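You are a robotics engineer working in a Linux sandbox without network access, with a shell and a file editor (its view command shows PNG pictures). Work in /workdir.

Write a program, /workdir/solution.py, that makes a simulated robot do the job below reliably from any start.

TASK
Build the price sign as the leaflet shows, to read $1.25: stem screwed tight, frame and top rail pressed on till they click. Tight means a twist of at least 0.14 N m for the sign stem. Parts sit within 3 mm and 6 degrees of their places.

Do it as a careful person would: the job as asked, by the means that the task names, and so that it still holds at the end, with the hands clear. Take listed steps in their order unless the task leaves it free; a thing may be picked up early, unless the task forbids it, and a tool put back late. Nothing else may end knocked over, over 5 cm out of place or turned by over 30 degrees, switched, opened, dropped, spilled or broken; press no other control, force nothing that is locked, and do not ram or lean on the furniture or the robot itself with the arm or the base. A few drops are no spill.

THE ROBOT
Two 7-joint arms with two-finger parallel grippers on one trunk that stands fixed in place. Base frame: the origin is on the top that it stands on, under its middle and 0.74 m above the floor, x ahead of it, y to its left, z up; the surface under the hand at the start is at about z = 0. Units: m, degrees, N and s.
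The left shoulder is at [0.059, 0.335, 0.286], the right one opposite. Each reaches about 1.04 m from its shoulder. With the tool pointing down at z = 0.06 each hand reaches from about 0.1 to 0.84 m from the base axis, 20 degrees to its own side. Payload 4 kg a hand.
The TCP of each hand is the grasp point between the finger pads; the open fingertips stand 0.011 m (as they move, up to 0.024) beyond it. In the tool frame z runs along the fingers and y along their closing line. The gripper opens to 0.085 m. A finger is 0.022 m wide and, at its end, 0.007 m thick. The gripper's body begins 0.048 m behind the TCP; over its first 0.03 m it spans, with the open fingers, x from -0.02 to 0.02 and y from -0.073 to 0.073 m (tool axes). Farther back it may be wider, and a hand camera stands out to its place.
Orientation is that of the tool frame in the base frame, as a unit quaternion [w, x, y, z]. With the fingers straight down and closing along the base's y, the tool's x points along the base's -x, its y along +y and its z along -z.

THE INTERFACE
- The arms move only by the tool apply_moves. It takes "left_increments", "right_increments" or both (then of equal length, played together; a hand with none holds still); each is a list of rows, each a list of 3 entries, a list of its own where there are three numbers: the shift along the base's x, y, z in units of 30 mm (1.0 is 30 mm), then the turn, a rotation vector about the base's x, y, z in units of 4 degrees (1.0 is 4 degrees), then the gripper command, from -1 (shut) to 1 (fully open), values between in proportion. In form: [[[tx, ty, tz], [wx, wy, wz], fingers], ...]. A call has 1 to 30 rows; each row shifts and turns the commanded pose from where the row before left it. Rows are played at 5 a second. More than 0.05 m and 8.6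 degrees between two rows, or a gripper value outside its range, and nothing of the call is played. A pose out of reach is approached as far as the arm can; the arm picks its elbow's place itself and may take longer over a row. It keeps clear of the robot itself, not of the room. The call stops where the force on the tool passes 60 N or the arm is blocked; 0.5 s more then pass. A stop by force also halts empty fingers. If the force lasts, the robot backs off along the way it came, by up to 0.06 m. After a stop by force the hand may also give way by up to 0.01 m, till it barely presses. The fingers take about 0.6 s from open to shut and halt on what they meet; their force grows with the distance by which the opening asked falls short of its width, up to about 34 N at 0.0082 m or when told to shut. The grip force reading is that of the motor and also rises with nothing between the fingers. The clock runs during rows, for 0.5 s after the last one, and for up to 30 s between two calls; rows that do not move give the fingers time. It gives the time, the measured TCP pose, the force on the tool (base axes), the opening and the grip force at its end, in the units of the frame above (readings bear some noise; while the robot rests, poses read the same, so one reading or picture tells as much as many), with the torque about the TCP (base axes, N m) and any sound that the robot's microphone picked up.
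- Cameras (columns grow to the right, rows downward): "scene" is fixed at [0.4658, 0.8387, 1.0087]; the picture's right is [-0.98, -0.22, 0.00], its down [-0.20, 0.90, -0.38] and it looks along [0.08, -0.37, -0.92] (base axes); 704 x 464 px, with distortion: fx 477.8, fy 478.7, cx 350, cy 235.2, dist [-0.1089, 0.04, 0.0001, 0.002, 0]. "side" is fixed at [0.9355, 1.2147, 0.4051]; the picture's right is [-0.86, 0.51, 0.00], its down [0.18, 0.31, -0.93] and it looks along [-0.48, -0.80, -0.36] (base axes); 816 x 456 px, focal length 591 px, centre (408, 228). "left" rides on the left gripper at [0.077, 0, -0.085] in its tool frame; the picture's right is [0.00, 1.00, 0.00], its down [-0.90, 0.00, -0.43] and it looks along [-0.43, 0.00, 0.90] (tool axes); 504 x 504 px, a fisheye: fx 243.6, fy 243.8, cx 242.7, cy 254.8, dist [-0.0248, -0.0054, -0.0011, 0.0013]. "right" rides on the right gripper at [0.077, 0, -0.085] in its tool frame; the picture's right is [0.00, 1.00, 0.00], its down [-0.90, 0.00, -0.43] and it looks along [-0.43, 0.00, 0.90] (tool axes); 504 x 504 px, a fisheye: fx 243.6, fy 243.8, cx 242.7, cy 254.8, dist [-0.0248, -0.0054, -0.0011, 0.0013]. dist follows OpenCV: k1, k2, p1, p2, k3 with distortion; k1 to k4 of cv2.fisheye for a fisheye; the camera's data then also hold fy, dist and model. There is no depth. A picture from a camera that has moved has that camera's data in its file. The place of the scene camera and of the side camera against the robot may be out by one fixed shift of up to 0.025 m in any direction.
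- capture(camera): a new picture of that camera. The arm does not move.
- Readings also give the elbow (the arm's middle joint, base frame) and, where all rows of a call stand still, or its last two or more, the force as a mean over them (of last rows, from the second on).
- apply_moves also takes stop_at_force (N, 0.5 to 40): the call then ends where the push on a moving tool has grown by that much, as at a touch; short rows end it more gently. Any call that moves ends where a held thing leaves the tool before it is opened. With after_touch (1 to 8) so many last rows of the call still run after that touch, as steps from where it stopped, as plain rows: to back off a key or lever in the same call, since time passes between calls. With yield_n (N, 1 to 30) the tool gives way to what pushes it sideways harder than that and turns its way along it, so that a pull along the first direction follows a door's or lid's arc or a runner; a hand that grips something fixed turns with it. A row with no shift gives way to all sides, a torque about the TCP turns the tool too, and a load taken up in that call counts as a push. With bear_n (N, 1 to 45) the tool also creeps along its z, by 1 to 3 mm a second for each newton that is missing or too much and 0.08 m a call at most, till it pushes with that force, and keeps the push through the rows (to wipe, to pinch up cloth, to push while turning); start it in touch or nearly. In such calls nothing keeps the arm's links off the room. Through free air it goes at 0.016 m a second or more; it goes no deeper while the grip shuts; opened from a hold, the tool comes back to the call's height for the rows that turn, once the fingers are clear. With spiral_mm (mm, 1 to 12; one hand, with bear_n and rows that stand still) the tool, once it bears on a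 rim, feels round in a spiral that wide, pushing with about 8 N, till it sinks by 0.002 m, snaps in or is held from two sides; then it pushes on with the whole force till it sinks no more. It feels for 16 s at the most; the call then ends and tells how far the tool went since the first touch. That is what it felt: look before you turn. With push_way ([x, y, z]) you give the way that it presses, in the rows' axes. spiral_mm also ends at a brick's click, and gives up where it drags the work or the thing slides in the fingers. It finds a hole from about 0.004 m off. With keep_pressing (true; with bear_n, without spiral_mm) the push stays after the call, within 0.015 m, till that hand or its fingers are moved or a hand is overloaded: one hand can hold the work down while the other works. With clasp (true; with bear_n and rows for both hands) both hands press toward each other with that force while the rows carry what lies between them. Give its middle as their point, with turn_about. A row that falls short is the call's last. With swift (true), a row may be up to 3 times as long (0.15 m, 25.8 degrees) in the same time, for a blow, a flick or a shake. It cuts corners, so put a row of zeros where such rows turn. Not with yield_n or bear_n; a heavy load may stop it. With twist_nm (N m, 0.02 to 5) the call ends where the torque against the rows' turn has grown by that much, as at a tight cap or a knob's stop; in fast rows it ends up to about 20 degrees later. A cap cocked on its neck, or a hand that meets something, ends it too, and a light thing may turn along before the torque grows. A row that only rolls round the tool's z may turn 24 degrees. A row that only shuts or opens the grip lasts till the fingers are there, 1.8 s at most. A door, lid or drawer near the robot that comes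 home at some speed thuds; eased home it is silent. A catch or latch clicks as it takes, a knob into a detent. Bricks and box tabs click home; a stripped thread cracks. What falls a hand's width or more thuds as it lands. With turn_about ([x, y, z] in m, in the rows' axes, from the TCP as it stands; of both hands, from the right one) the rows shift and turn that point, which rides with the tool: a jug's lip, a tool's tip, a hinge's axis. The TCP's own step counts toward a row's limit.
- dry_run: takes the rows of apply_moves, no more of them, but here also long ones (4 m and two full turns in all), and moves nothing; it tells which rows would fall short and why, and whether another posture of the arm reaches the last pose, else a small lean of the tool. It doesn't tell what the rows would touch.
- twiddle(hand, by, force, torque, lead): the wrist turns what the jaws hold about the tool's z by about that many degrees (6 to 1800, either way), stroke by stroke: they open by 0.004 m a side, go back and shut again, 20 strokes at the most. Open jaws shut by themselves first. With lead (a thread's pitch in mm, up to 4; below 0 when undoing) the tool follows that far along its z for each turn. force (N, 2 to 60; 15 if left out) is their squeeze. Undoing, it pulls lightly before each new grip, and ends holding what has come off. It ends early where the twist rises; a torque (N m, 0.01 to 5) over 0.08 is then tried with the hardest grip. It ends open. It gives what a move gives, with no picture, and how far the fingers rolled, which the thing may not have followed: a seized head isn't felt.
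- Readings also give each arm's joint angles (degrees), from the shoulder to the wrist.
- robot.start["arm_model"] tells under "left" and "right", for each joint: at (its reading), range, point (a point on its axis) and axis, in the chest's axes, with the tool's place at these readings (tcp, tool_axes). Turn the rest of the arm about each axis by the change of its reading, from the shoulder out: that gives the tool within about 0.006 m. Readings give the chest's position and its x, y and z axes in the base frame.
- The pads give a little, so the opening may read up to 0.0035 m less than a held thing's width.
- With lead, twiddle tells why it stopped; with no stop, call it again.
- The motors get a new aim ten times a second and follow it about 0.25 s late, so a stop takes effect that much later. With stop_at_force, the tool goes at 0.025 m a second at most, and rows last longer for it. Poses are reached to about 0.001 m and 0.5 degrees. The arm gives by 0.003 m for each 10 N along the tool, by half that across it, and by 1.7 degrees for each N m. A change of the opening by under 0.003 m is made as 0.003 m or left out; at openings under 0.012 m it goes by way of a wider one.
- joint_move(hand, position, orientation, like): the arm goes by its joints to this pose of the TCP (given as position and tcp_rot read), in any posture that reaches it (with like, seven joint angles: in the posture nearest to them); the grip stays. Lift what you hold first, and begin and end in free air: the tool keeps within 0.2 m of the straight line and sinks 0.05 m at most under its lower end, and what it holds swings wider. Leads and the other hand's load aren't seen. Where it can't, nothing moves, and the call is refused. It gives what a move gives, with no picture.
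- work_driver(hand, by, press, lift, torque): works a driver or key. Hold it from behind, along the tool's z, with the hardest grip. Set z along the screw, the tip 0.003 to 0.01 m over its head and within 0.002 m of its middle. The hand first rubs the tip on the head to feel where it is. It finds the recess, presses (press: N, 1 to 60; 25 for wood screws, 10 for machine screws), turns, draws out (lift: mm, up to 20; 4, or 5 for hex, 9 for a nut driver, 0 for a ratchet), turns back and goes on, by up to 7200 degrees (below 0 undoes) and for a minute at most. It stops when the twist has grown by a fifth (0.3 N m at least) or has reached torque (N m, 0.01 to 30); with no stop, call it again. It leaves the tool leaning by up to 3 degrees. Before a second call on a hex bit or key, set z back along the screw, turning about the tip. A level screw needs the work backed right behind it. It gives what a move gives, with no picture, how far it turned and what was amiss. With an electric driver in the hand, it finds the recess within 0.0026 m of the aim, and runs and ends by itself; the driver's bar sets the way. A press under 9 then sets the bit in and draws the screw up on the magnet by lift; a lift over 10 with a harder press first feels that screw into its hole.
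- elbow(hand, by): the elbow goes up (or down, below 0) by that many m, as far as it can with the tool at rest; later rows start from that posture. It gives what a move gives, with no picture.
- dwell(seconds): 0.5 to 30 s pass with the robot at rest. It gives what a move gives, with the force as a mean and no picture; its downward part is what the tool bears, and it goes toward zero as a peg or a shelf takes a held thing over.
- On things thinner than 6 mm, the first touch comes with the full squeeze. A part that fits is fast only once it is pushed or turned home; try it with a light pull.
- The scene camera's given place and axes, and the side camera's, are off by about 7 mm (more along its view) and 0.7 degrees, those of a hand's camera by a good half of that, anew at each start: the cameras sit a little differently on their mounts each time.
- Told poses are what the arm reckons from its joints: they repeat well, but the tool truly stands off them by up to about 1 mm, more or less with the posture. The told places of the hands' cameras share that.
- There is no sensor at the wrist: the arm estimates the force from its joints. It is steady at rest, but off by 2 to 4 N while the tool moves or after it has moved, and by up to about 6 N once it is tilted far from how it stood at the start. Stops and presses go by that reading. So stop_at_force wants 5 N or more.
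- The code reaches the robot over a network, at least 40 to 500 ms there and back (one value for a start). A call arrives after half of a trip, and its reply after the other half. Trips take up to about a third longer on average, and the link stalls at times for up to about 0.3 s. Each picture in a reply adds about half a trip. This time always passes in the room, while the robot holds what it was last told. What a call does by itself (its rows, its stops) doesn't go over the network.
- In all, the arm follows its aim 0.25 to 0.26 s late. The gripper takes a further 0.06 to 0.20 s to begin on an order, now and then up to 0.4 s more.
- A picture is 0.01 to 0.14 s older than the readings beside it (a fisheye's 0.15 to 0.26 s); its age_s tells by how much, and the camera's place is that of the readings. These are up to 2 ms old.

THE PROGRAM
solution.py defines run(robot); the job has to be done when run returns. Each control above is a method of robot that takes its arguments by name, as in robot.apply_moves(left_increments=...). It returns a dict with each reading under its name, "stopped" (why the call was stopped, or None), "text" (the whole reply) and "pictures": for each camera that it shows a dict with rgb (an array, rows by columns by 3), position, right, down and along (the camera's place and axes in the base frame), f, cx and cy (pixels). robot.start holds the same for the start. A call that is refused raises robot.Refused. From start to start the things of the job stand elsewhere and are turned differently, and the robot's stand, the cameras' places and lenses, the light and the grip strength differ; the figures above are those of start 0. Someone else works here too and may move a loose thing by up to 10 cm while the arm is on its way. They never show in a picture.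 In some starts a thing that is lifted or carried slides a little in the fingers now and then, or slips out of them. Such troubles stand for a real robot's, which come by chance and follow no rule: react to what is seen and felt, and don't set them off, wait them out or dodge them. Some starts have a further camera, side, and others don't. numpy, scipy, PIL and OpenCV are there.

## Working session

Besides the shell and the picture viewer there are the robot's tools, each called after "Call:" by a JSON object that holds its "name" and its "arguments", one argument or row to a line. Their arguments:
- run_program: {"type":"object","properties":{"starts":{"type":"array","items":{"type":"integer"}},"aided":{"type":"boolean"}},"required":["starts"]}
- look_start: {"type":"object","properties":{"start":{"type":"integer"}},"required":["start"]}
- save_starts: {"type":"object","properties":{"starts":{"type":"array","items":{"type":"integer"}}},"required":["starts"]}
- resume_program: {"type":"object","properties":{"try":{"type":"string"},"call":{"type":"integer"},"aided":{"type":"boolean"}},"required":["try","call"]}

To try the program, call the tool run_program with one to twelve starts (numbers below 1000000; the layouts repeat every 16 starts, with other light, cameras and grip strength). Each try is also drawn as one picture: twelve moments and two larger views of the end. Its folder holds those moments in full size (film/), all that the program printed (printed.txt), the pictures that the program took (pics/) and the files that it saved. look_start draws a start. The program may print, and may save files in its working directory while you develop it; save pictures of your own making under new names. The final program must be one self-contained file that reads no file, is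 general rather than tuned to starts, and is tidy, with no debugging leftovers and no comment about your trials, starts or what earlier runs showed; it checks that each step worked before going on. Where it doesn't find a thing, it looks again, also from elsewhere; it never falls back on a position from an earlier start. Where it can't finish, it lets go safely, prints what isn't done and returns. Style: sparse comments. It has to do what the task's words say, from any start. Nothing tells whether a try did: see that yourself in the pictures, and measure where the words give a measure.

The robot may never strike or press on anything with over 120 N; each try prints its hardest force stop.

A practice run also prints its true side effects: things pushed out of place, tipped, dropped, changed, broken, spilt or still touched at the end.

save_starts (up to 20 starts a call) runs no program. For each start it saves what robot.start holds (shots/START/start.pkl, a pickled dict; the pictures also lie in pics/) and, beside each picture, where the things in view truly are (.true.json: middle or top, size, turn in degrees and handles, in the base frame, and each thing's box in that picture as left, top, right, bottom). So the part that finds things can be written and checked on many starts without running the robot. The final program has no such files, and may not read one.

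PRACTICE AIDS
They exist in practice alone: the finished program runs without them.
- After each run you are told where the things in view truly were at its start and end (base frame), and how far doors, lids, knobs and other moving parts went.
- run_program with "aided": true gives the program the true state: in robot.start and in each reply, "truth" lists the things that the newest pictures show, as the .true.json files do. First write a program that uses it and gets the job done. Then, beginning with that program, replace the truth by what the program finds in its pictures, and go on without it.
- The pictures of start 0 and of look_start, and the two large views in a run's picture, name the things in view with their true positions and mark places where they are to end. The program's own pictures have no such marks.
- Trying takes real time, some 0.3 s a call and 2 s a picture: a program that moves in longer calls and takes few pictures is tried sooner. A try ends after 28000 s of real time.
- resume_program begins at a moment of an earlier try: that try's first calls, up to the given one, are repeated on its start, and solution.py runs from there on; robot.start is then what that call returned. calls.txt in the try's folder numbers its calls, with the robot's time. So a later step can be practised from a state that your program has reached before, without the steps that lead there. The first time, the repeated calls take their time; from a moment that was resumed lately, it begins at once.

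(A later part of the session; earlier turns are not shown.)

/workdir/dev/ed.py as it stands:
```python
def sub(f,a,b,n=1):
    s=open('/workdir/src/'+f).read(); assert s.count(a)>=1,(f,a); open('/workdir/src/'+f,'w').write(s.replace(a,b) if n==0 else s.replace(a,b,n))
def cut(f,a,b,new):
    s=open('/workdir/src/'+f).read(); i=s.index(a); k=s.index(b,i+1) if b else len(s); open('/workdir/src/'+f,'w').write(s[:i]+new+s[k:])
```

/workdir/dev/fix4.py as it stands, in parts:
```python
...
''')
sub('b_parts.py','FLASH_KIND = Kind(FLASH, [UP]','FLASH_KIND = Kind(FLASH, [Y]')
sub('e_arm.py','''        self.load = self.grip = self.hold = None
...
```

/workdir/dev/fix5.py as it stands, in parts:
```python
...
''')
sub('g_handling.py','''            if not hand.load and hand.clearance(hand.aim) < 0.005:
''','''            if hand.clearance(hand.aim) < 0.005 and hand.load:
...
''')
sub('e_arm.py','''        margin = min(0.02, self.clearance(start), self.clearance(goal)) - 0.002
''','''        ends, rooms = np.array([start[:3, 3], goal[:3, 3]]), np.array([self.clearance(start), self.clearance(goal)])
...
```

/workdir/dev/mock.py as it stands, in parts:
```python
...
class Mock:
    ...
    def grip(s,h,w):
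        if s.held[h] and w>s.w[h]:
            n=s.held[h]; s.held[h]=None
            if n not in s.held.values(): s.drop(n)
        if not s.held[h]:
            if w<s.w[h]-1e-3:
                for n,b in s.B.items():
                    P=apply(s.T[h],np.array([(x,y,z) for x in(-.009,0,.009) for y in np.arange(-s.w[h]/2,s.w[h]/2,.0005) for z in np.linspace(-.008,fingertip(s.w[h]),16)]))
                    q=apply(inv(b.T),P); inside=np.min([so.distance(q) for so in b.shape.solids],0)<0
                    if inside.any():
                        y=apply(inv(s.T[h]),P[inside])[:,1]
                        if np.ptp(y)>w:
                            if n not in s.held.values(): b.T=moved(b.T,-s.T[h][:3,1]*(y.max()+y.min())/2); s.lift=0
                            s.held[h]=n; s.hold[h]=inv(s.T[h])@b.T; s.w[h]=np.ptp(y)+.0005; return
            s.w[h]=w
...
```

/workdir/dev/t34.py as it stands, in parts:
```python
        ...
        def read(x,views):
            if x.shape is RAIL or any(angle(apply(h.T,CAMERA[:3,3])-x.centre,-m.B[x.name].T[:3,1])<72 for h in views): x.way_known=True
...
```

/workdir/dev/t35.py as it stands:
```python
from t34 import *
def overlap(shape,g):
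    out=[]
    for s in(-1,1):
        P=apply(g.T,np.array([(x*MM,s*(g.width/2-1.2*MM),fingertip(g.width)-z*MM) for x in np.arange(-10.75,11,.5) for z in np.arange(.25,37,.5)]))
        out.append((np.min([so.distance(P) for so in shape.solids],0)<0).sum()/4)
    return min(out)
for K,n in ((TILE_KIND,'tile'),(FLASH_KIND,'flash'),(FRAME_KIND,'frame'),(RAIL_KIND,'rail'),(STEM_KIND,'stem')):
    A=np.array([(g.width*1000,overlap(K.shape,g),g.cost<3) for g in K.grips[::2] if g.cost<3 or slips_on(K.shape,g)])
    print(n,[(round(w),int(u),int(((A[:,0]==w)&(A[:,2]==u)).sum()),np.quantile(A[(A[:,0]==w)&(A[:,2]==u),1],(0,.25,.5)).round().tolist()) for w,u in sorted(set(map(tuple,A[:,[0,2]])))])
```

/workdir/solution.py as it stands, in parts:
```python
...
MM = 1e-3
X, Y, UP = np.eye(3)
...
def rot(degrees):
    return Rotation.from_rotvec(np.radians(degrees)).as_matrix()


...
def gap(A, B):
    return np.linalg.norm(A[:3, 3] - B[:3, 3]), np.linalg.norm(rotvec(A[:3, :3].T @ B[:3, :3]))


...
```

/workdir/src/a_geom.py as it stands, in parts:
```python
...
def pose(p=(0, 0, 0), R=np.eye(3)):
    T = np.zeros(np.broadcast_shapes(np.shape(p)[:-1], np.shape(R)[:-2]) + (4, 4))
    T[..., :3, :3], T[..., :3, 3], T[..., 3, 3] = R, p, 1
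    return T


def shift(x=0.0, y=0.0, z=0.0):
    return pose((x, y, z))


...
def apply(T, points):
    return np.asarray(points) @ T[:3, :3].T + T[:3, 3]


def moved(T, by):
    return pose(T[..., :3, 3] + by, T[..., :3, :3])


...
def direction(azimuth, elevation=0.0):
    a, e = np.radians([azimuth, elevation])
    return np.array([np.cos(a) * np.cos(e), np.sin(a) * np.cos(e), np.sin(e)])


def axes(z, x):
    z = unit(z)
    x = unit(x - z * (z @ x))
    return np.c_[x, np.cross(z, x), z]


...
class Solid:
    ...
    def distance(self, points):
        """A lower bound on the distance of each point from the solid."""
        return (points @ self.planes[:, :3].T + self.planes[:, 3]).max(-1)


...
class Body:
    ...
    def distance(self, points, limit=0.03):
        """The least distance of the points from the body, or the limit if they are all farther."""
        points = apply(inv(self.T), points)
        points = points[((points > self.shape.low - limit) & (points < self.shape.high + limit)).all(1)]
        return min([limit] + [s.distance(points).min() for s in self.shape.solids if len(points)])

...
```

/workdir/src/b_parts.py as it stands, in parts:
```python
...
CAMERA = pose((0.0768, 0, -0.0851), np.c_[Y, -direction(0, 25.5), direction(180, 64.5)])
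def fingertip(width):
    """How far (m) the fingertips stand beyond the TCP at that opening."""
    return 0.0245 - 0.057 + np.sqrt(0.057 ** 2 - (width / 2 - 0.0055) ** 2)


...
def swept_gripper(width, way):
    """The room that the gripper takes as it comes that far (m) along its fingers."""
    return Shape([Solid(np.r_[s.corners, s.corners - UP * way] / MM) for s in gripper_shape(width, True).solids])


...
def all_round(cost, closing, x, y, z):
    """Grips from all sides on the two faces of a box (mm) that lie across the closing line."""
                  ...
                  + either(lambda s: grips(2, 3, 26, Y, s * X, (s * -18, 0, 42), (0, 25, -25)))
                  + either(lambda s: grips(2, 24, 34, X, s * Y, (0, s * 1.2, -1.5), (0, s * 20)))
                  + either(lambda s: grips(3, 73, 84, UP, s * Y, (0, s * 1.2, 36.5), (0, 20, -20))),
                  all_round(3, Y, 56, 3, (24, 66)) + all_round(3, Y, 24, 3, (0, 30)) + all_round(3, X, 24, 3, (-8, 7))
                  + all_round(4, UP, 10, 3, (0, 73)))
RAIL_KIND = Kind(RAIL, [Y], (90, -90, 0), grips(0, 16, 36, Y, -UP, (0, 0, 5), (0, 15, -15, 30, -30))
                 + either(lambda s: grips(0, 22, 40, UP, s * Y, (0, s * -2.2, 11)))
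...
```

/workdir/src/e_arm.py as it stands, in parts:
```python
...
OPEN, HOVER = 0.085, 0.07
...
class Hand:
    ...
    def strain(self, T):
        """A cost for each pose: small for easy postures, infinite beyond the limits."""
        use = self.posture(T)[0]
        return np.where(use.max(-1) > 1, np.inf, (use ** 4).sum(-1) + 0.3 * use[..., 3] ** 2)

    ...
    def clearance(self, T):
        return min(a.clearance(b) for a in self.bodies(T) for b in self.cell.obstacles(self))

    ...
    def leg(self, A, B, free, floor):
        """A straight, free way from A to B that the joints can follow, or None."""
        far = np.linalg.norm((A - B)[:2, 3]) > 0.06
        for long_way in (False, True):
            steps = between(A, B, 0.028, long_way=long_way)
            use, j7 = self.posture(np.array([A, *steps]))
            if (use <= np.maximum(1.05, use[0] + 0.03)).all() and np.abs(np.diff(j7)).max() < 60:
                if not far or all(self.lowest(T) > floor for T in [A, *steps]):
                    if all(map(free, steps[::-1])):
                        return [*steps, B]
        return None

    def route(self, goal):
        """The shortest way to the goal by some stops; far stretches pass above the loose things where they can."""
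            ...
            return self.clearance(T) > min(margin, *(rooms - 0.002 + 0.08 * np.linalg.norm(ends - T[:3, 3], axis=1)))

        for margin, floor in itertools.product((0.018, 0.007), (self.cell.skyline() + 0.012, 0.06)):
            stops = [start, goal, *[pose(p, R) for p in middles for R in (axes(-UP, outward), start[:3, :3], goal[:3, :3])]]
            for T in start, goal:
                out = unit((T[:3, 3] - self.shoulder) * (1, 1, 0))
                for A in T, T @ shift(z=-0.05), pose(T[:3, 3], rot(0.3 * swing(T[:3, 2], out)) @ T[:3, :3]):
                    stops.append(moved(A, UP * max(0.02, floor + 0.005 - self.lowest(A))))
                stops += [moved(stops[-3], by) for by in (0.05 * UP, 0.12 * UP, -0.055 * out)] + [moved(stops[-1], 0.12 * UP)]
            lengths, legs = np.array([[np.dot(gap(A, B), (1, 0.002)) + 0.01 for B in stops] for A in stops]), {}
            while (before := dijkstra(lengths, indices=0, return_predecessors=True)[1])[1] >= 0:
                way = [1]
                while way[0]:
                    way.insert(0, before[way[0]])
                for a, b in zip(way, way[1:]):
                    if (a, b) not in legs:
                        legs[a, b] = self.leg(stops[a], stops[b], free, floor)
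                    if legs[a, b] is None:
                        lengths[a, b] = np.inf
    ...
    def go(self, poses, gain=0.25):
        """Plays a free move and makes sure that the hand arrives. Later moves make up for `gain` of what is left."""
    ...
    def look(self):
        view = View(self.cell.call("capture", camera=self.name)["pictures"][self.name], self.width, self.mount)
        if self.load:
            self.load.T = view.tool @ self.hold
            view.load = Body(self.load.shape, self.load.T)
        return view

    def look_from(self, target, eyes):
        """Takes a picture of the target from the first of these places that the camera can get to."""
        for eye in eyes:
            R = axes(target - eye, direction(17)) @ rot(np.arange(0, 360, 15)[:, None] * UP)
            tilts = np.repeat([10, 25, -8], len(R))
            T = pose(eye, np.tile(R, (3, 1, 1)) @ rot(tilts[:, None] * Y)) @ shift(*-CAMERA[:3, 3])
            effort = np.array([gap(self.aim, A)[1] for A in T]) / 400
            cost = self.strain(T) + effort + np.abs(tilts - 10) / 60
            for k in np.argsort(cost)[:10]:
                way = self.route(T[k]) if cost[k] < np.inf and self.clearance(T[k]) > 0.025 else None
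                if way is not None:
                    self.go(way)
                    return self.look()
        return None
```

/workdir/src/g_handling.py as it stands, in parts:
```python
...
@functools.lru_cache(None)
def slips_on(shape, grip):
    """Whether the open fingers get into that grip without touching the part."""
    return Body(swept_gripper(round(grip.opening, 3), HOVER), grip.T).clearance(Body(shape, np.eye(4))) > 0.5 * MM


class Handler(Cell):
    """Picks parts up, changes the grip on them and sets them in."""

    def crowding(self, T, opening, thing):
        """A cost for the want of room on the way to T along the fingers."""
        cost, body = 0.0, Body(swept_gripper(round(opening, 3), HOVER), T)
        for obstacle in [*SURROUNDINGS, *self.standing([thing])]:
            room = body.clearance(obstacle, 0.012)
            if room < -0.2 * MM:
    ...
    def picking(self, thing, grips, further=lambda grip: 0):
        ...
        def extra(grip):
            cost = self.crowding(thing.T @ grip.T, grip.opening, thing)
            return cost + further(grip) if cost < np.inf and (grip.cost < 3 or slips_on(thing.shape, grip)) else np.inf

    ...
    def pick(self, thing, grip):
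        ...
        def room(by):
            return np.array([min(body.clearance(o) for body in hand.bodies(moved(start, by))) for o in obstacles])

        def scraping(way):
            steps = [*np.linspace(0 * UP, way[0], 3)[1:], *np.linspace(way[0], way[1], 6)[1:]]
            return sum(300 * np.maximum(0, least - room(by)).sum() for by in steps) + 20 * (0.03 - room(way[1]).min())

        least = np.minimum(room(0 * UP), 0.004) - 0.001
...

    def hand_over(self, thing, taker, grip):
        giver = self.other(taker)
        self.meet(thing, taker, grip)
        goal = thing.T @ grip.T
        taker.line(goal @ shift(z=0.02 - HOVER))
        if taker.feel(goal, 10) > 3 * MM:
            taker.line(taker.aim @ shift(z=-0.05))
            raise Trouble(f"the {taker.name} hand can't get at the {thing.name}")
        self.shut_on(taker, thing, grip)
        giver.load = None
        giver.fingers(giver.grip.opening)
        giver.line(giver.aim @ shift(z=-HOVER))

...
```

```bash
cd /workdir/dev; python - <<'E'
from ed import *
cut('g_handling.py','def slips_on(','class Handler','''def takes(shape, grip):
    """Whether the open fingers get into that grip without touching the part, and both pads then bear on it."""
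    body, spots = Body(shape, np.eye(4)), np.mgrid[-10.5:11, 1:2, -25.5:0].reshape(3, -1).T
    pads = [apply(grip.T, spots * (MM, s * (grip.width / 2 - 1.5 * MM), MM) + UP * fingertip(grip.width)) for s in (-1, 1)]
    return (Body(swept_gripper(round(grip.opening, 3), HOVER), grip.T).clearance(body) > 0.5 * MM
            and all((np.min([s.distance(pad) for s in shape.solids], axis=0) < 0).sum() > 3 for pad in pads))


''')
sub('g_handling.py','slips_on(thing.shape, grip)','takes(thing.shape, grip)')
sub('b_parts.py','(0, s * 1.2, -1.5), (0, s * 20)))','(0, s * 1.2, -1.5)))')
sub('b_parts.py','(0, s * 1.2, 36.5), (0, 20, -20))),','(0, s * 1.2, 36.5))),')
cut('b_parts.py','                  all_round(3, Y, 56, 3, (24, 66))','RAIL_KIND','''                  all_round(3, Y, 56, 3, (24, 66)) + all_round(3, Y, 24, 3, (0, 30))
                  + all_round(3, X, 24, 3, (-12, 22)) + all_round(4, UP, 38, 3, (0, 73)))
''')
sub('g_handling.py','''            return sum(300 * np.maximum(0, least - room(by)).sum() for by in steps) + 20 * (0.03 - room(way[1]).min())
''','''            headroom = min(room(way[1] + UP * h).min() for h in (0, 0.04, 0.08))
            return sum(300 * np.maximum(0, least - room(by)).sum() for by in steps) + 40 * max(0, 0.015 - headroom)
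''')
sub('e_arm.py','''0.12 * UP)]
''','''0.12 * UP)]
                stops += [moved(T, 0.059 * direction(a) + UP * h) for a in range(45, 360, 90) for h in (0, 0.15) if margin < 0.01]
''')
sub('e_arm.py','if all(map(free, steps[::-1])):','if all(map(free, [*steps[::-4], *steps])):')
cut('e_arm.py','''        for eye in eyes:
            R = axes(target''',None,'''        refusals = 0
        for eye in eyes:
            R = axes(target - eye, direction(17)) @ rot(np.arange(0, 360, 15)[:, None] * UP)
            tilts = np.repeat([10, 25, -8], len(R))
            T = pose(eye, np.tile(R, (3, 1, 1)) @ rot(tilts[:, None] * Y)) @ shift(*-CAMERA[:3, 3])
            effort = np.array([gap(self.aim, A)[1] for A in T]) / 400
            cost = self.strain(T) + effort + np.abs(tilts - 10) / 60
            k = next((k for k in np.argsort(cost)[:10] if cost[k] < np.inf and self.clearance(T[k]) > 0.025), None)
            if k is not None and refusals < 3:
                if way := self.route(T[k]):
                    self.go(way)
                    return self.look()
                refusals += 1
        return None
''')
s=open('mock.py').read(); s=s.replace("for x in(-.009,0,.009)","for x in(-.0108,-.009,-.006,-.003,0,.003,.006,.009,.0108)").replace("np.linspace(-.008,fingertip(s.w[h]),16)","np.r_[np.linspace(-.008,.016,10),np.linspace(.0165,1,8)*0+fingertip(s.w[h])+np.linspace(-.005,.001,8)]"); open('mock.py','w').write(s)
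E
sed -i 's/slips_on/takes/' t35.py; python t35.py | sed -n 2p
(OMP_NUM_THREADS=1 timeout 1700 python t34.py -p 0:400:2 > /tmp/d0.txt 2>&1 &) ; (OMP_NUM_THREADS=1 timeout 1700 python t34.py -p 1:400:2 > /tmp/d1.txt 2>&1 &) ; sleep 560; cat /tmp/d0.txt /tmp/d1.txt | sort -n | sed 's/hand_over/HO/g; s/the //g' | grep -E "FAIL|T:|BUMP|drag|put_down" | cut -c1-200; cat /tmp/d0.txt /tmp/d1.txt | grep -c OK
```

```text
flash [(3, 0, 216, [124.0, 242.0, 358.0]), (3, 1, 13, [292.0, 325.0, 464.0]), (24, 0, 19, [6.0, 8.0, 8.0]), (24, 1, 2, [24.0, 24.0, 24.0]), (73, 0, 24, [4.0, 6.0, 7.0])]
Still running in the background as job /tmp/bash_jobs.1000/307f3eaf1377 (pid 5450).
```

```bash
tail -n +2 /tmp/bash_jobs.1000/307f3eaf1377/stdout
```

```text
16 rail bench lean OK drag pick cpu10 drag rail [-0.05  0.05  0.  ] gap -3.3
17 flash raised flat FAIL pick pick pick pick pick pick pick pick cpu35 T:fingers missed flash|T:something is in way of fingers at flash
18 flash bench flat OK drag pick HO HO cpu20 drag flash [-0.07  0.02  0.  ] gap -2.0|BUMP left flash 15
26 tile $ bench edge OK drag pick show HO HO cpu17 drag tile $ [-0.02  0.07  0.  ] gap -2.0
33 tile 5 bench flat OK drag pick lay pick cpu19 drag tile 5 [-0.05  0.05  0.  ] gap -2.0|BUMP left tile 5 19
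38 flash bench lean OK drag pick HO HO cpu24 drag flash [-0.05  0.05  0.  ] gap -1.6
39 flash bench lean OK drag drag pick HO HO cpu36 drag flash [0.03 0.01 0.  ] gap -2.1|drag flash [ 0.01 -0.03  0.  ] gap -1.5
50 tile 2 raised flat OK pick show put_down lay pick show HO HO cpu48 
62
```

```bash
cd /workdir; ls; wc -l src/*.py; cat /tmp/d0.txt /tmp/d1.txt | sort -n | wc -l; cat /tmp/d0.txt /tmp/d1.txt | sort -n | grep -E "FAIL|T:|BUMP|drag|put_down" | cut -c1-260; ps aux | grep t34 | head
```

```text
dev
pics
runs
shots
solution.py
src
start0
  208 src/a_geom.py
  204 src/b_parts.py
  223 src/c_vision.py
  146 src/d_search.py
  228 src/e_arm.py
  234 src/f_cell.py
  423 src/g_handling.py
  195 src/h_job.py
 1861 total
69
16 rail bench lean OK drag pick cpu10 drag rail [-0.05  0.05  0.  ] gap -3.3
17 flash raised flat FAIL pick pick pick pick pick pick pick pick cpu35 T:the fingers missed the flash|T:something is in the way of the fingers at the flash
18 flash bench flat OK drag pick hand_over hand_over cpu20 drag flash [-0.07  0.02  0.  ] gap -2.0|BUMP left flash 15
26 tile $ bench edge OK drag pick show hand_over hand_over cpu17 drag tile $ [-0.02  0.07  0.  ] gap -2.0
33 tile 5 bench flat OK drag pick lay pick cpu19 drag tile 5 [-0.05  0.05  0.  ] gap -2.0|BUMP left tile 5 19
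38 flash bench lean OK drag pick hand_over hand_over cpu24 drag flash [-0.05  0.05  0.  ] gap -1.6
39 flash bench lean OK drag drag pick hand_over hand_over cpu36 drag flash [0.03 0.01 0.  ] gap -2.1|drag flash [ 0.01 -0.03  0.  ] gap -1.5
50 tile 2 raised flat OK pick show put_down lay pick show hand_over hand_over cpu48 
78 flash raised flat FAIL pick pick pick pick pick pick pick pick cpu25 T:the fingers missed the flash
agent     5460  0.0  0.0   7696   388 ?        S    15:56   0:00 timeout 1700 python t34.py -p 0:400:2
agent     5695  0.0  0.0   4320  2680 ?        S    16:06   0:00 grep t34
```

```bash
cd /workdir; cat src/a_geom.py src/b_parts.py
```

```text
"""Builds the price sign: stem, frame, the tiles of $1.25, top rail and sale flash."""
import functools
import itertools

import cv2
import numpy as np
from scipy.sparse.csgraph import dijkstra
from scipy.spatial import ConvexHull
from scipy.spatial.transform import Rotation

MM = 1e-3
X, Y, UP = np.eye(3)
inv = np.linalg.inv


# ---------------------------------------------------------------- geometry

def unit(v):
    v = np.asarray(v, float)
    return v / (np.linalg.norm(v, axis=-1, keepdims=True) + 1e-12)


def rot(degrees):
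    return Rotation.from_rotvec(np.radians(degrees)).as_matrix()


def rotvec(R):
    return np.degrees(Rotation.from_matrix(R).as_rotvec())


def pose(p=(0, 0, 0), R=np.eye(3)):
    T = np.zeros(np.broadcast_shapes(np.shape(p)[:-1], np.shape(R)[:-2]) + (4, 4))
    T[..., :3, :3], T[..., :3, 3], T[..., 3, 3] = R, p, 1
    return T


def shift(x=0.0, y=0.0, z=0.0):
    return pose((x, y, z))


def turn(x=0.0, y=0.0, z=0.0):
    return pose(R=rot([x, y, z]))


def apply(T, points):
    return np.asarray(points) @ T[:3, :3].T + T[:3, 3]


def moved(T, by):
    return pose(T[..., :3, 3] + by, T[..., :3, :3])


def nudged(T, d):
    """T shifted by d[:3] mm and turned by d[3:] degrees, in its own axes."""
    return T @ pose(d[..., :3] * MM, rot(d[..., 3:]))


def difference(A, B):
    """The nudge that takes A to B."""
    D = inv(A) @ B
    return np.r_[D[:3, 3] / MM, rotvec(D[:3, :3])]


def gap(A, B):
    return np.linalg.norm(A[:3, 3] - B[:3, 3]), np.linalg.norm(rotvec(A[:3, :3].T @ B[:3, :3]))


def dot(a, b):
    return (a * b).sum(-1)


def angle(a, b):
    return np.degrees(np.arccos(np.clip(dot(unit(a), unit(b)), -1, 1)))


def angle_about(a, b, axis):
    return np.degrees(np.arctan2(dot(np.cross(a, b), axis), dot(a, b) - dot(a, axis) * dot(b, axis)))


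def heading(v):
    return np.degrees(np.arctan2(v[1], v[0]))


def wrap(a):
    return (a + 180) % 360 - 180


def direction(azimuth, elevation=0.0):
    a, e = np.radians([azimuth, elevation])
    return np.array([np.cos(a) * np.cos(e), np.sin(a) * np.cos(e), np.sin(e)])


def axes(z, x):
    z = unit(z)
    x = unit(x - z * (z @ x))
    return np.c_[x, np.cross(z, x), z]


def swing(a, b):
    """The shortest turn from direction a to b, as a rotation vector."""
    return unit(np.cross(a, b)) * angle(a, b)


def between(A, B, step, sweep=7.0, long_way=False):
    """Even steps from pose A to B: the z axis swings the short way while the pose rolls about it."""
    tilt, way = swing(A[:3, 2], B[:3, 2]), B[:3, 3] - A[:3, 3]
    roll = angle_about(rot(tilt) @ A[:3, 0], B[:3, 0], B[:3, 2])
    roll -= np.copysign(360, roll) * long_way
    count = np.ceil(max(1, np.linalg.norm(way) / step, np.hypot(np.linalg.norm(tilt), roll) / sweep))
    t = np.arange(1, count + 1)[:, None] / count
    return pose(A[:3, 3] + t * way, rot(t * tilt) @ A[:3, :3] @ rot(t * roll * UP))


class Solid:
    """A convex piece of a part, given by its corners in mm."""

    def __init__(self, corners, colour=None):
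        corners = np.array(corners, float) * MM
        hull = ConvexHull(corners)
        self.colour, self.corners = colour, corners[hull.vertices]
        self.planes = hull.equations[np.unique(np.round(hull.equations, 6) + 0.0, axis=0, return_index=True)[1]]
        self.centre = (corners.min(0) + corners.max(0)) / 2
        self.radius = np.linalg.norm(corners - self.centre, axis=1).max()
        self.edges = []
        for i, (face, others) in enumerate(zip(hull.simplices, hull.neighbors)):
            for k, j in enumerate(others):
                n, m = hull.equations[i, :3], hull.equations[j, :3]
                if i < j and n @ m < 0.9999:
                    self.edges.append((*corners[np.delete(face, k)], n, m))

    def entry(self, origin, rays, margin=0.0):
        """How far along each ray the solid begins (inf for a miss)."""
        out = np.full(len(rays), np.inf)
        to = self.centre - origin
        near = np.flatnonzero(to @ to - (rays @ to) ** 2 < (self.radius + 2 * abs(margin)) ** 2)
        if len(near):
            rate = rays[near] @ self.planes[:, :3].T
            rate[np.abs(rate) < 1e-9] = 1e-9
            t = (margin - self.planes[:, :3] @ origin - self.planes[:, 3]) / rate
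            first, last = np.where(rate < 0, t, 0).max(1), np.where(rate > 0, t, np.inf).min(1)
            out[near] = np.where(first < last, first, np.inf)
        return out

    def distance(self, points):
        """A lower bound on the distance of each point from the solid."""
        return (points @ self.planes[:, :3].T + self.planes[:, 3]).max(-1)


def box(x, y, z, colour=None):
    spans = [(-s / 2, s / 2) if np.isscalar(s) else s for s in (x, y, z)]
    return Solid(list(itertools.product(*spans)), colour)


def lathe(profile, colour=None, sides=36):
    a = np.arange(sides) * 2 * np.pi / sides
    grow = 2 / (1 + np.cos(np.pi / sides))
    return Solid([(grow * r * np.cos(t), grow * r * np.sin(t), z) for r, z in profile for t in a], colour)


class Shape:
    """A part as convex solids, with points sampled along their edges."""

    def __init__(self, solids, step=2.0):
        self.solids = solids
        rows = []
        for solid in solids:
            for a, b, n, m in solid.edges if solid.colour else ():
                count = max(1, round(np.linalg.norm(b - a) / (step * MM)))
                for t in (np.arange(count) + 0.5) / count:
                    rows.append((a + t * (b - a), unit(b - a), n, m, solid.colour))
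        self.points, self.along, self.side_a, self.side_b, self.colours = map(np.array, zip(*rows) if rows else [()] * 5)
        self.colour = solids[0].colour
        self.corners = np.vstack([s.corners for s in solids])
        self.skin = np.vstack([np.linspace(a, b, 2 + int(np.linalg.norm(b - a) / 0.008))
                               for s in solids for a, b, _, _ in s.edges])
        self.skin = self.skin[np.unique(np.round(self.skin / 0.002), axis=0, return_index=True)[1]]
        self.low, self.high = self.corners.min(0), self.corners.max(0)
        self.centre, self.radius = (self.low + self.high) / 2, np.linalg.norm(self.high - self.low) / 2


class Body:
    def __init__(self, shape, T):
        self.shape, self.T = shape, T

    @property
    def centre(self):
        return apply(self.T, self.shape.centre)

    @property
    def heights(self):
        z = self.shape.corners @ self.T[2, :3] + self.T[2, 3]
        return z.min(), z.max()

    def entry(self, origin, rays, margin=0.0, colour=None):
        origin, rays = apply(inv(self.T), origin), rays @ self.T[:3, :3]
        hits = [s.entry(origin, rays, margin) for s in self.shape.solids if colour in (None, s.colour)]
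        return np.min(hits, axis=0) if hits else np.full(len(rays), np.inf)

    def distance(self, points, limit=0.03):
        """The least distance of the points from the body, or the limit if they are all farther."""
        points = apply(inv(self.T), points)
        points = points[((points > self.shape.low - limit) & (points < self.shape.high + limit)).all(1)]
        return min([limit] + [s.distance(points).min() for s in self.shape.solids if len(points)])

    def clearance(self, other, limit=0.03):
        if np.linalg.norm(self.centre - other.centre) > self.shape.radius + other.shape.radius + limit:
            return limit
        return other.distance(apply(self.T, self.shape.skin), self.distance(apply(other.T, other.shape.skin), limit))


# ---------------------------------------------------------------- the parts (mm; x right, y back, z up)

CAMERA = pose((0.0768, 0, -0.0851), np.c_[Y, -direction(0, 25.5), direction(180, 64.5)])


def fingertip(width):
    """How far (m) the fingertips stand beyond the TCP at that opening."""
    return 0.0245 - 0.057 + np.sqrt(0.057 ** 2 - (width / 2 - 0.0055) ** 2)


@functools.lru_cache(None)
def gripper_shape(width, whole):
    w, tip = width / 2 / MM, fingertip(width) / MM
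    solids = [box(76, 80, (-150, -64)), box(44, 76, (-66, -56))]
    if whole:
        solids += [lathe([(50, -355), (50, -145)], sides=10), box((38, 105), 36, (-135, -85)),
                   box((-56, -38), 60, (-138, -88)), box((38, 88), 92, (-185, -138))]
    for s in (-1, 1):
        solids.append(Solid([(x, s * y, z) for x in (-11, 11) for y, z in
                             ((w, tip), (w + 8, tip), (w + 15, tip - 12), (w + 15, tip - 40), (w, tip - 38))]))
        solids.append(Solid([(x, s * y, z) for x in (-19, 19) for y, z in
                             ((w + 2, tip - 38), (w + 30, tip - 38), (w / 2 + 52, -78), (6, -82))]))
    return Shape(solids)


def gripper(T, width, whole=True):
    return Body(gripper_shape(round(width, 3), whole), T)


@functools.lru_cache(None)
def swept_gripper(width, way):
    """The room that the gripper takes as it comes that far (m) along its fingers."""
    return Shape([Solid(np.r_[s.corners, s.corners - UP * way] / MM) for s in gripper_shape(width, True).solids])


def block_shape(x, y):
    return Shape([box(x, y, (18.8, 19), "wood"), box(x - 0.2, y - 0.2, (0, 18.8))], 3)


def frame_shape():
    solids = [lathe([(12, 0), (12, 21)], "black", 24), box(201, 11.5, (20, 28), "black"),
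              Solid([(x, y, z) for x in (-90, 90) for y, z in ((3, 28), (5.75, 28), (5.75, 74), (5, 74), (3, 69))], "black")]
    for x in (-45.5, 0, 45.5):
        solids += [box((x - 1, x + 1), (-4, 3), (28, 72), "black"), box((x - 5, x + 5), (-5.75, -4), (28, 74), "black")]
    for s in (-1, 1):
        solids += [box((s * 89.5, s * 100.5), 11.5, (28, 98), "black"),
                   box((s * 86, s * 91), (-5.75, -4), (28, 74), "black"),
                   Solid([(s * 95 + a * r, b * r, z) for a in (-1, 1) for b in (-1, 1)
                          for r, z in ((3, 97), (3, 104.5), (1.4, 108))], "black")]
    return Shape(solids)


def flash_shape():
    star = [(42 * k * np.cos(a), 45 + 28 * k * np.sin(a))
            for a, k in zip(np.radians(np.arange(0, 360, 15)), itertools.cycle((1, 0.82)))]
    plates = [star[1::2]] + [[star[i - 1], star[i], star[i + 1], (0, 45)] for i in range(0, 24, 2)]
    return Shape([Solid([(x, y, z) for x, z in plate for y in (-1.5, 1.5)], "orange") for plate in plates]
                 + [box(36, 3, (12, 30), "orange"), box(24, 3, (0, 13), "orange")], 1.5)


FOOT = Shape([lathe([(59.8, 2.2), (59.7, 10.2), (57.6, 12.3), (17, 15.5)], "black", 72), lathe([(50, 0), (50, 2)], sides=8),
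              lathe([(16.5, 15), (13.5, 20)], "black", 24), lathe([(3.6, 20), (3.6, 31), (2.7, 32)], "shiny", 16)], 1.5)
STEM = Shape([lathe([(12, 0), (12, 56)], "steel"), lathe([(7, 56), (7, 69), (5, 72)], "steel", 24)], 1.5)
FRAME, FLASH = frame_shape(), flash_shape()
RAIL = Shape([box(207, 16, (0, 22), "green")])
TILE = Shape([box(40, 4, (0, 66), "tile")], 1.5)
NUMERAL_BLOCK, FITTING_BLOCK = block_shape(130, 170), block_shape(190, 125)
LEAFLET = Shape([Solid([(x, y, z) for x in (-210, 210) for y, z in ((0, 1), (0.5, 1), (134, 265), (134.5, 265))], "white"),
                 Solid([(x, y, z) for x in (-208, 208) for y, z in ((2, 0), (135, 262), (195, 0))])], 6)
LEAFLET_FOOTPRINT = Shape([box(420, (0, 40), (0, 1), "white"), box(420, (40, 300), (0, 1))], 50)

BLOCK_SLOTS = [shift(x * MM, y * MM, 5 * MM) for y in (70, 0, -70) for x in (-36, 36)]
FRAME_IN_BLOCK, FLASH_IN_BLOCK = shift(0, 40 * MM, 5 * MM), shift(-40 * MM, -35 * MM, 7 * MM)
STEM_ON_STUD, STEM_HOME, FRAME_HOME = shift(z=25 * MM), shift(z=20 * MM), shift(z=75.3 * MM)
TILE_HOMES = [shift((k - 1.5) * 45.5 * MM, 0, 28 * MM) for k in range(4)]
RAIL_HOME, FLASH_HOME = shift(z=98 * MM), shift(z=10 * MM)
PRICE = ("$", "1.", "2", "5")

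GLYPHS = dict(zip(("$", "1.", "2", "5", "7", "9"), np.array([[[".+#".index(c) for c in word] for word in row.split()] for row in """
    ............. ............. ............. ............. ............. .............
    ......+...... ....++....... ....++##+.... ...#######+.. ...######+... ....++#+.....
    ....####+.... ..+###+...... ...#######... ...#######+.. ...#######... ...######....
    ...######+... .+####+...... ..+##+..##+.. ...##+....... .......##+... ..+##..+##...
    ..+##..+##... ....##+...... ..+##...###.. ...##........ .......##+... ..##+...##...
    ..+##...#+... ....##+...... ..+#+...###.. ...##........ .......##.... ..##....##+..
    ...##+....... ....##+...... ........##+.. ...##++++.... ......+##.... ..##....##+..
    ...+###...... ....##+...... .......+##... ...#######... ......###.... ..##+...##+..
    .....###+.... ....##+...... ......+##+... ...##+..##+.. ......##+.... ..+##+++##+..
    ......+##.... ....##+...... ......###.... ........+##.. ......##..... ...+###+##+..
    .......+##... ....##+...... .....###..... .........##.. .....+##..... ........##+..
    ..+#+...##... ....##+...... ....+##+..... .........##.. .....+##..... ........##+..
    ...##...##... ....##+...... ...+##+...... ..+#+...+##.. .....##+..... ..+#....##...
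    ...+##+##+... ....##+..+#+. ..+###....... ..+##...+#+.. .....##...... ..##+..+##...
    ....++#++.... ....##+..+##. ..########+.. ...###++##... ....+##...... ..+##++##+...
    ............. ....++...+++. ..########+.. ....+####+... ....+##...... ...+####+....
    """.strip().splitlines()]).transpose(1, 0, 2)))
RAIL_GAPS = (-1.7, 29.3)


class Grip:
    """A pose of the tool in a part's axes, with the width (m) that it holds and the opening to come with."""

    def __init__(self, T, width, opening, cost):
        self.T, self.width, self.opening, self.cost = T, width, opening, cost

    def at(self, T):
        return Grip(T, self.width, self.opening, self.cost)


def grips(cost, width, opening, closing, way, deepest, tilts=(0,)):
    """Grips that come along `way`, or tilted from it about the closing line, with the pads reaching `deepest`."""
    found = []
    for tilt, side in itertools.product(tilts, (1, -1)):
        along = rot(closing * tilt) @ way
        tip = (deepest - way * 11 * abs(np.sin(np.radians(tilt)))) * MM
        R = axes(along, side * np.cross(closing, along))
        found.append(Grip(pose(tip - along * fingertip(width * MM), R), width * MM, opening * MM,
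                          cost + abs(tilt - tilts[0]) / 80))
    return found


def all_round(cost, closing, x, y, z):
    """Grips from all sides on the two faces of a box (mm) that lie across the closing line."""
    low, high = np.transpose([(-s / 2, s / 2) if np.isscalar(s) else s for s in (x, y, z)])
    size, found = high - low, []
    for way in np.r_[np.eye(3), -np.eye(3)][np.tile(closing, 2) == 0]:
        depth, across = abs(size @ way), np.abs(np.cross(closing, way))
        for aside in np.unique(np.array([-1, 0, 1]) * max(0, size @ across / 2 - 11)):
            deepest = (low + high) / 2 + across * aside + way * (min(depth - 0.3, 14) - depth / 2)
            width = size @ closing
            found += grips(cost + abs(aside) / 60, width, min(width + 12, 85), closing, way, deepest,
                           (0, 15, -15, 30, -30, 45, -45, 60, -60))
    return found


def either(make):
    return make(1) + make(-1)


def flipped(shape, T, about):
    """The pose, and the pose turned over about each of these axes through the shape's middle."""
    return [T] + [T @ pose(shape.centre, rot(180 * axis)) @ pose(-shape.centre) for axis in about]


class Kind:
    """A part's shape, the turns that leave it alike to the eye, its ways of lying, and its usual and rare grips."""

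    def __init__(self, shape, flips=(), tips=(0,), usual=(), rare=()):
        self.shape, self.flips, self.usual, self.grips = shape, flips, usual, [*usual, *rare]
        self.rests = [moved(T, -UP * apply(T, shape.corners)[:, 2].min()) for T in [turn(x=a) for a in tips]]


STEM_KIND = Kind(STEM, [Y], (-90, 0), grips(0, 24, 45, X, Y, (0, 10.5, 28), (-40, -30, -50, -10, 15, 35))
                 + [g for a in range(0, 180, 30) for g in grips(0, 24, 45, direction(a), -UP, (0, 0, 28))],
                 [g.at(turn(z=a) @ g.T) for a in range(0, 180, 30) for g in all_round(3, X, 24, 24, (0, 56))])
FRAME_KIND = Kind(FRAME, [UP], (93.3, -93.3), grips(0, 11.5, 32, Y, -UP, (0, 0, 41), (0, 12, -12, 24, -24))
                  + either(lambda s: either(lambda t: grips(2, 54, 72, UP, s * Y, (t * 45.5, s * 4, 47), (0, 20, -20))))
                  + either(lambda s: grips(2, 24, 45, X, s * Y, (0, s * 10, 7), (0, s * 25)))
                  + either(lambda s: grips(3, 11.5, 36, Y, s * X, (s * -76, 0, 45), (0, 25, -25))),
                  all_round(3, Y, 201, 11.5, (20, 28)) + all_round(3, X, 24, 20, (0, 20)) + all_round(3, Y, 10, 11.5, (28, 74))
                  + either(lambda s: all_round(3, UP, sorted((s * 40, s * 51)), 11.5, (20, 74))
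                           + all_round(3, Y, sorted((s * 40, s * 51)), 11.5, (28, 74))
                           + all_round(4, Y, sorted((s * 89.5, s * 100.5)), 11.5, (20, 98))
                           + all_round(4, X, sorted((s * 89.5, s * 100.5)), 11.5, (76, 98))))
TILE_KIND = Kind(TILE, [X, Y, UP], (90, -90), grips(0, 4, 20, Y, -UP, (0, 0, 48), (0, 15, -15, 30, -30))
                 + grips(2, 4, 26, Y, UP, (0, 0, 22), (0, 25, -25, 45, -45))
                 + either(lambda s: grips(2, 4, 26, Y, s * X, (0, 0, 13), (0, s * -25)))
                 + either(lambda s: [g for z in (13, 33, 53)
                                     for g in grips(2, 40, 50, X, s * Y, (0, s * 1.7, z), (0, 20, -20))])
                 + either(lambda s: grips(3, 66, 76, UP, s * Y, (0, s * 1.7, 33), (0, 15, -15))),
                 all_round(3, Y, 40, 4, (0, 66)) + all_round(3, X, 40, 4, (0, 66)) + all_round(4, UP, 40, 4, (0, 66)))
FLASH_KIND = Kind(FLASH, [Y], (90, -90), grips(0, 3, 20, Y, -UP, (0, 0, 45), (0, 12, -12, 24, -24, 36, -36))
                  + either(lambda s: grips(2, 3, 26, Y, s * X, (s * -18, 0, 42), (0, 25, -25)))
                  + either(lambda s: grips(2, 24, 34, X, s * Y, (0, s * 1.2, -1.5)))
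                  + either(lambda s: grips(3, 73, 84, UP, s * Y, (0, s * 1.2, 36.5))),
                  all_round(3, Y, 56, 3, (24, 66)) + all_round(3, Y, 24, 3, (0, 30))
                  + all_round(3, X, 24, 3, (-12, 22)) + all_round(4, UP, 38, 3, (0, 73)))
RAIL_KIND = Kind(RAIL, [Y], (90, -90, 0), grips(0, 16, 36, Y, -UP, (0, 0, 5), (0, 15, -15, 30, -30))
                 + either(lambda s: grips(0, 22, 40, UP, s * Y, (0, s * -2.2, 11)))
                 + either(lambda s: grips(1, 22, 40, UP, s * Y, (0, s * 6, 11), (0, 25, -25)))
                 + grips(2, 16, 36, Y, UP, (0, 0, 18), (0, 25, -25))
                 + either(lambda s: grips(3, 16, 40, Y, s * X, (s * -80, 0, 11), (0, 25, -25))),
                 [g for x in (-70, 0, 70) for closing in (Y, UP) for g in all_round(3, closing, (x - 34, x + 34), 16, (0, 22))])


class Thing(Body):
    """A thing on the bench, and what is known of it."""

    def __init__(self, name, kind, seat=None, place=np.eye(4)):
        super().__init__(kind.shape, place)
        self.name, self.kind, self.seat, self.label = name, kind, seat, None
        self.lost, self.fallen, self.askew, self.way_known = True, False, False, False

    @property
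    def root(self):
        return self.seat.root if self.seat else self

    def set_in(self, seat, home):
        self.seat, self.T, self.fallen, self.askew = seat, seat.T @ home, False, False

    def lose(self):
        self.lost, self.fallen, self.way_known, self.seat = True, True, False, None
```

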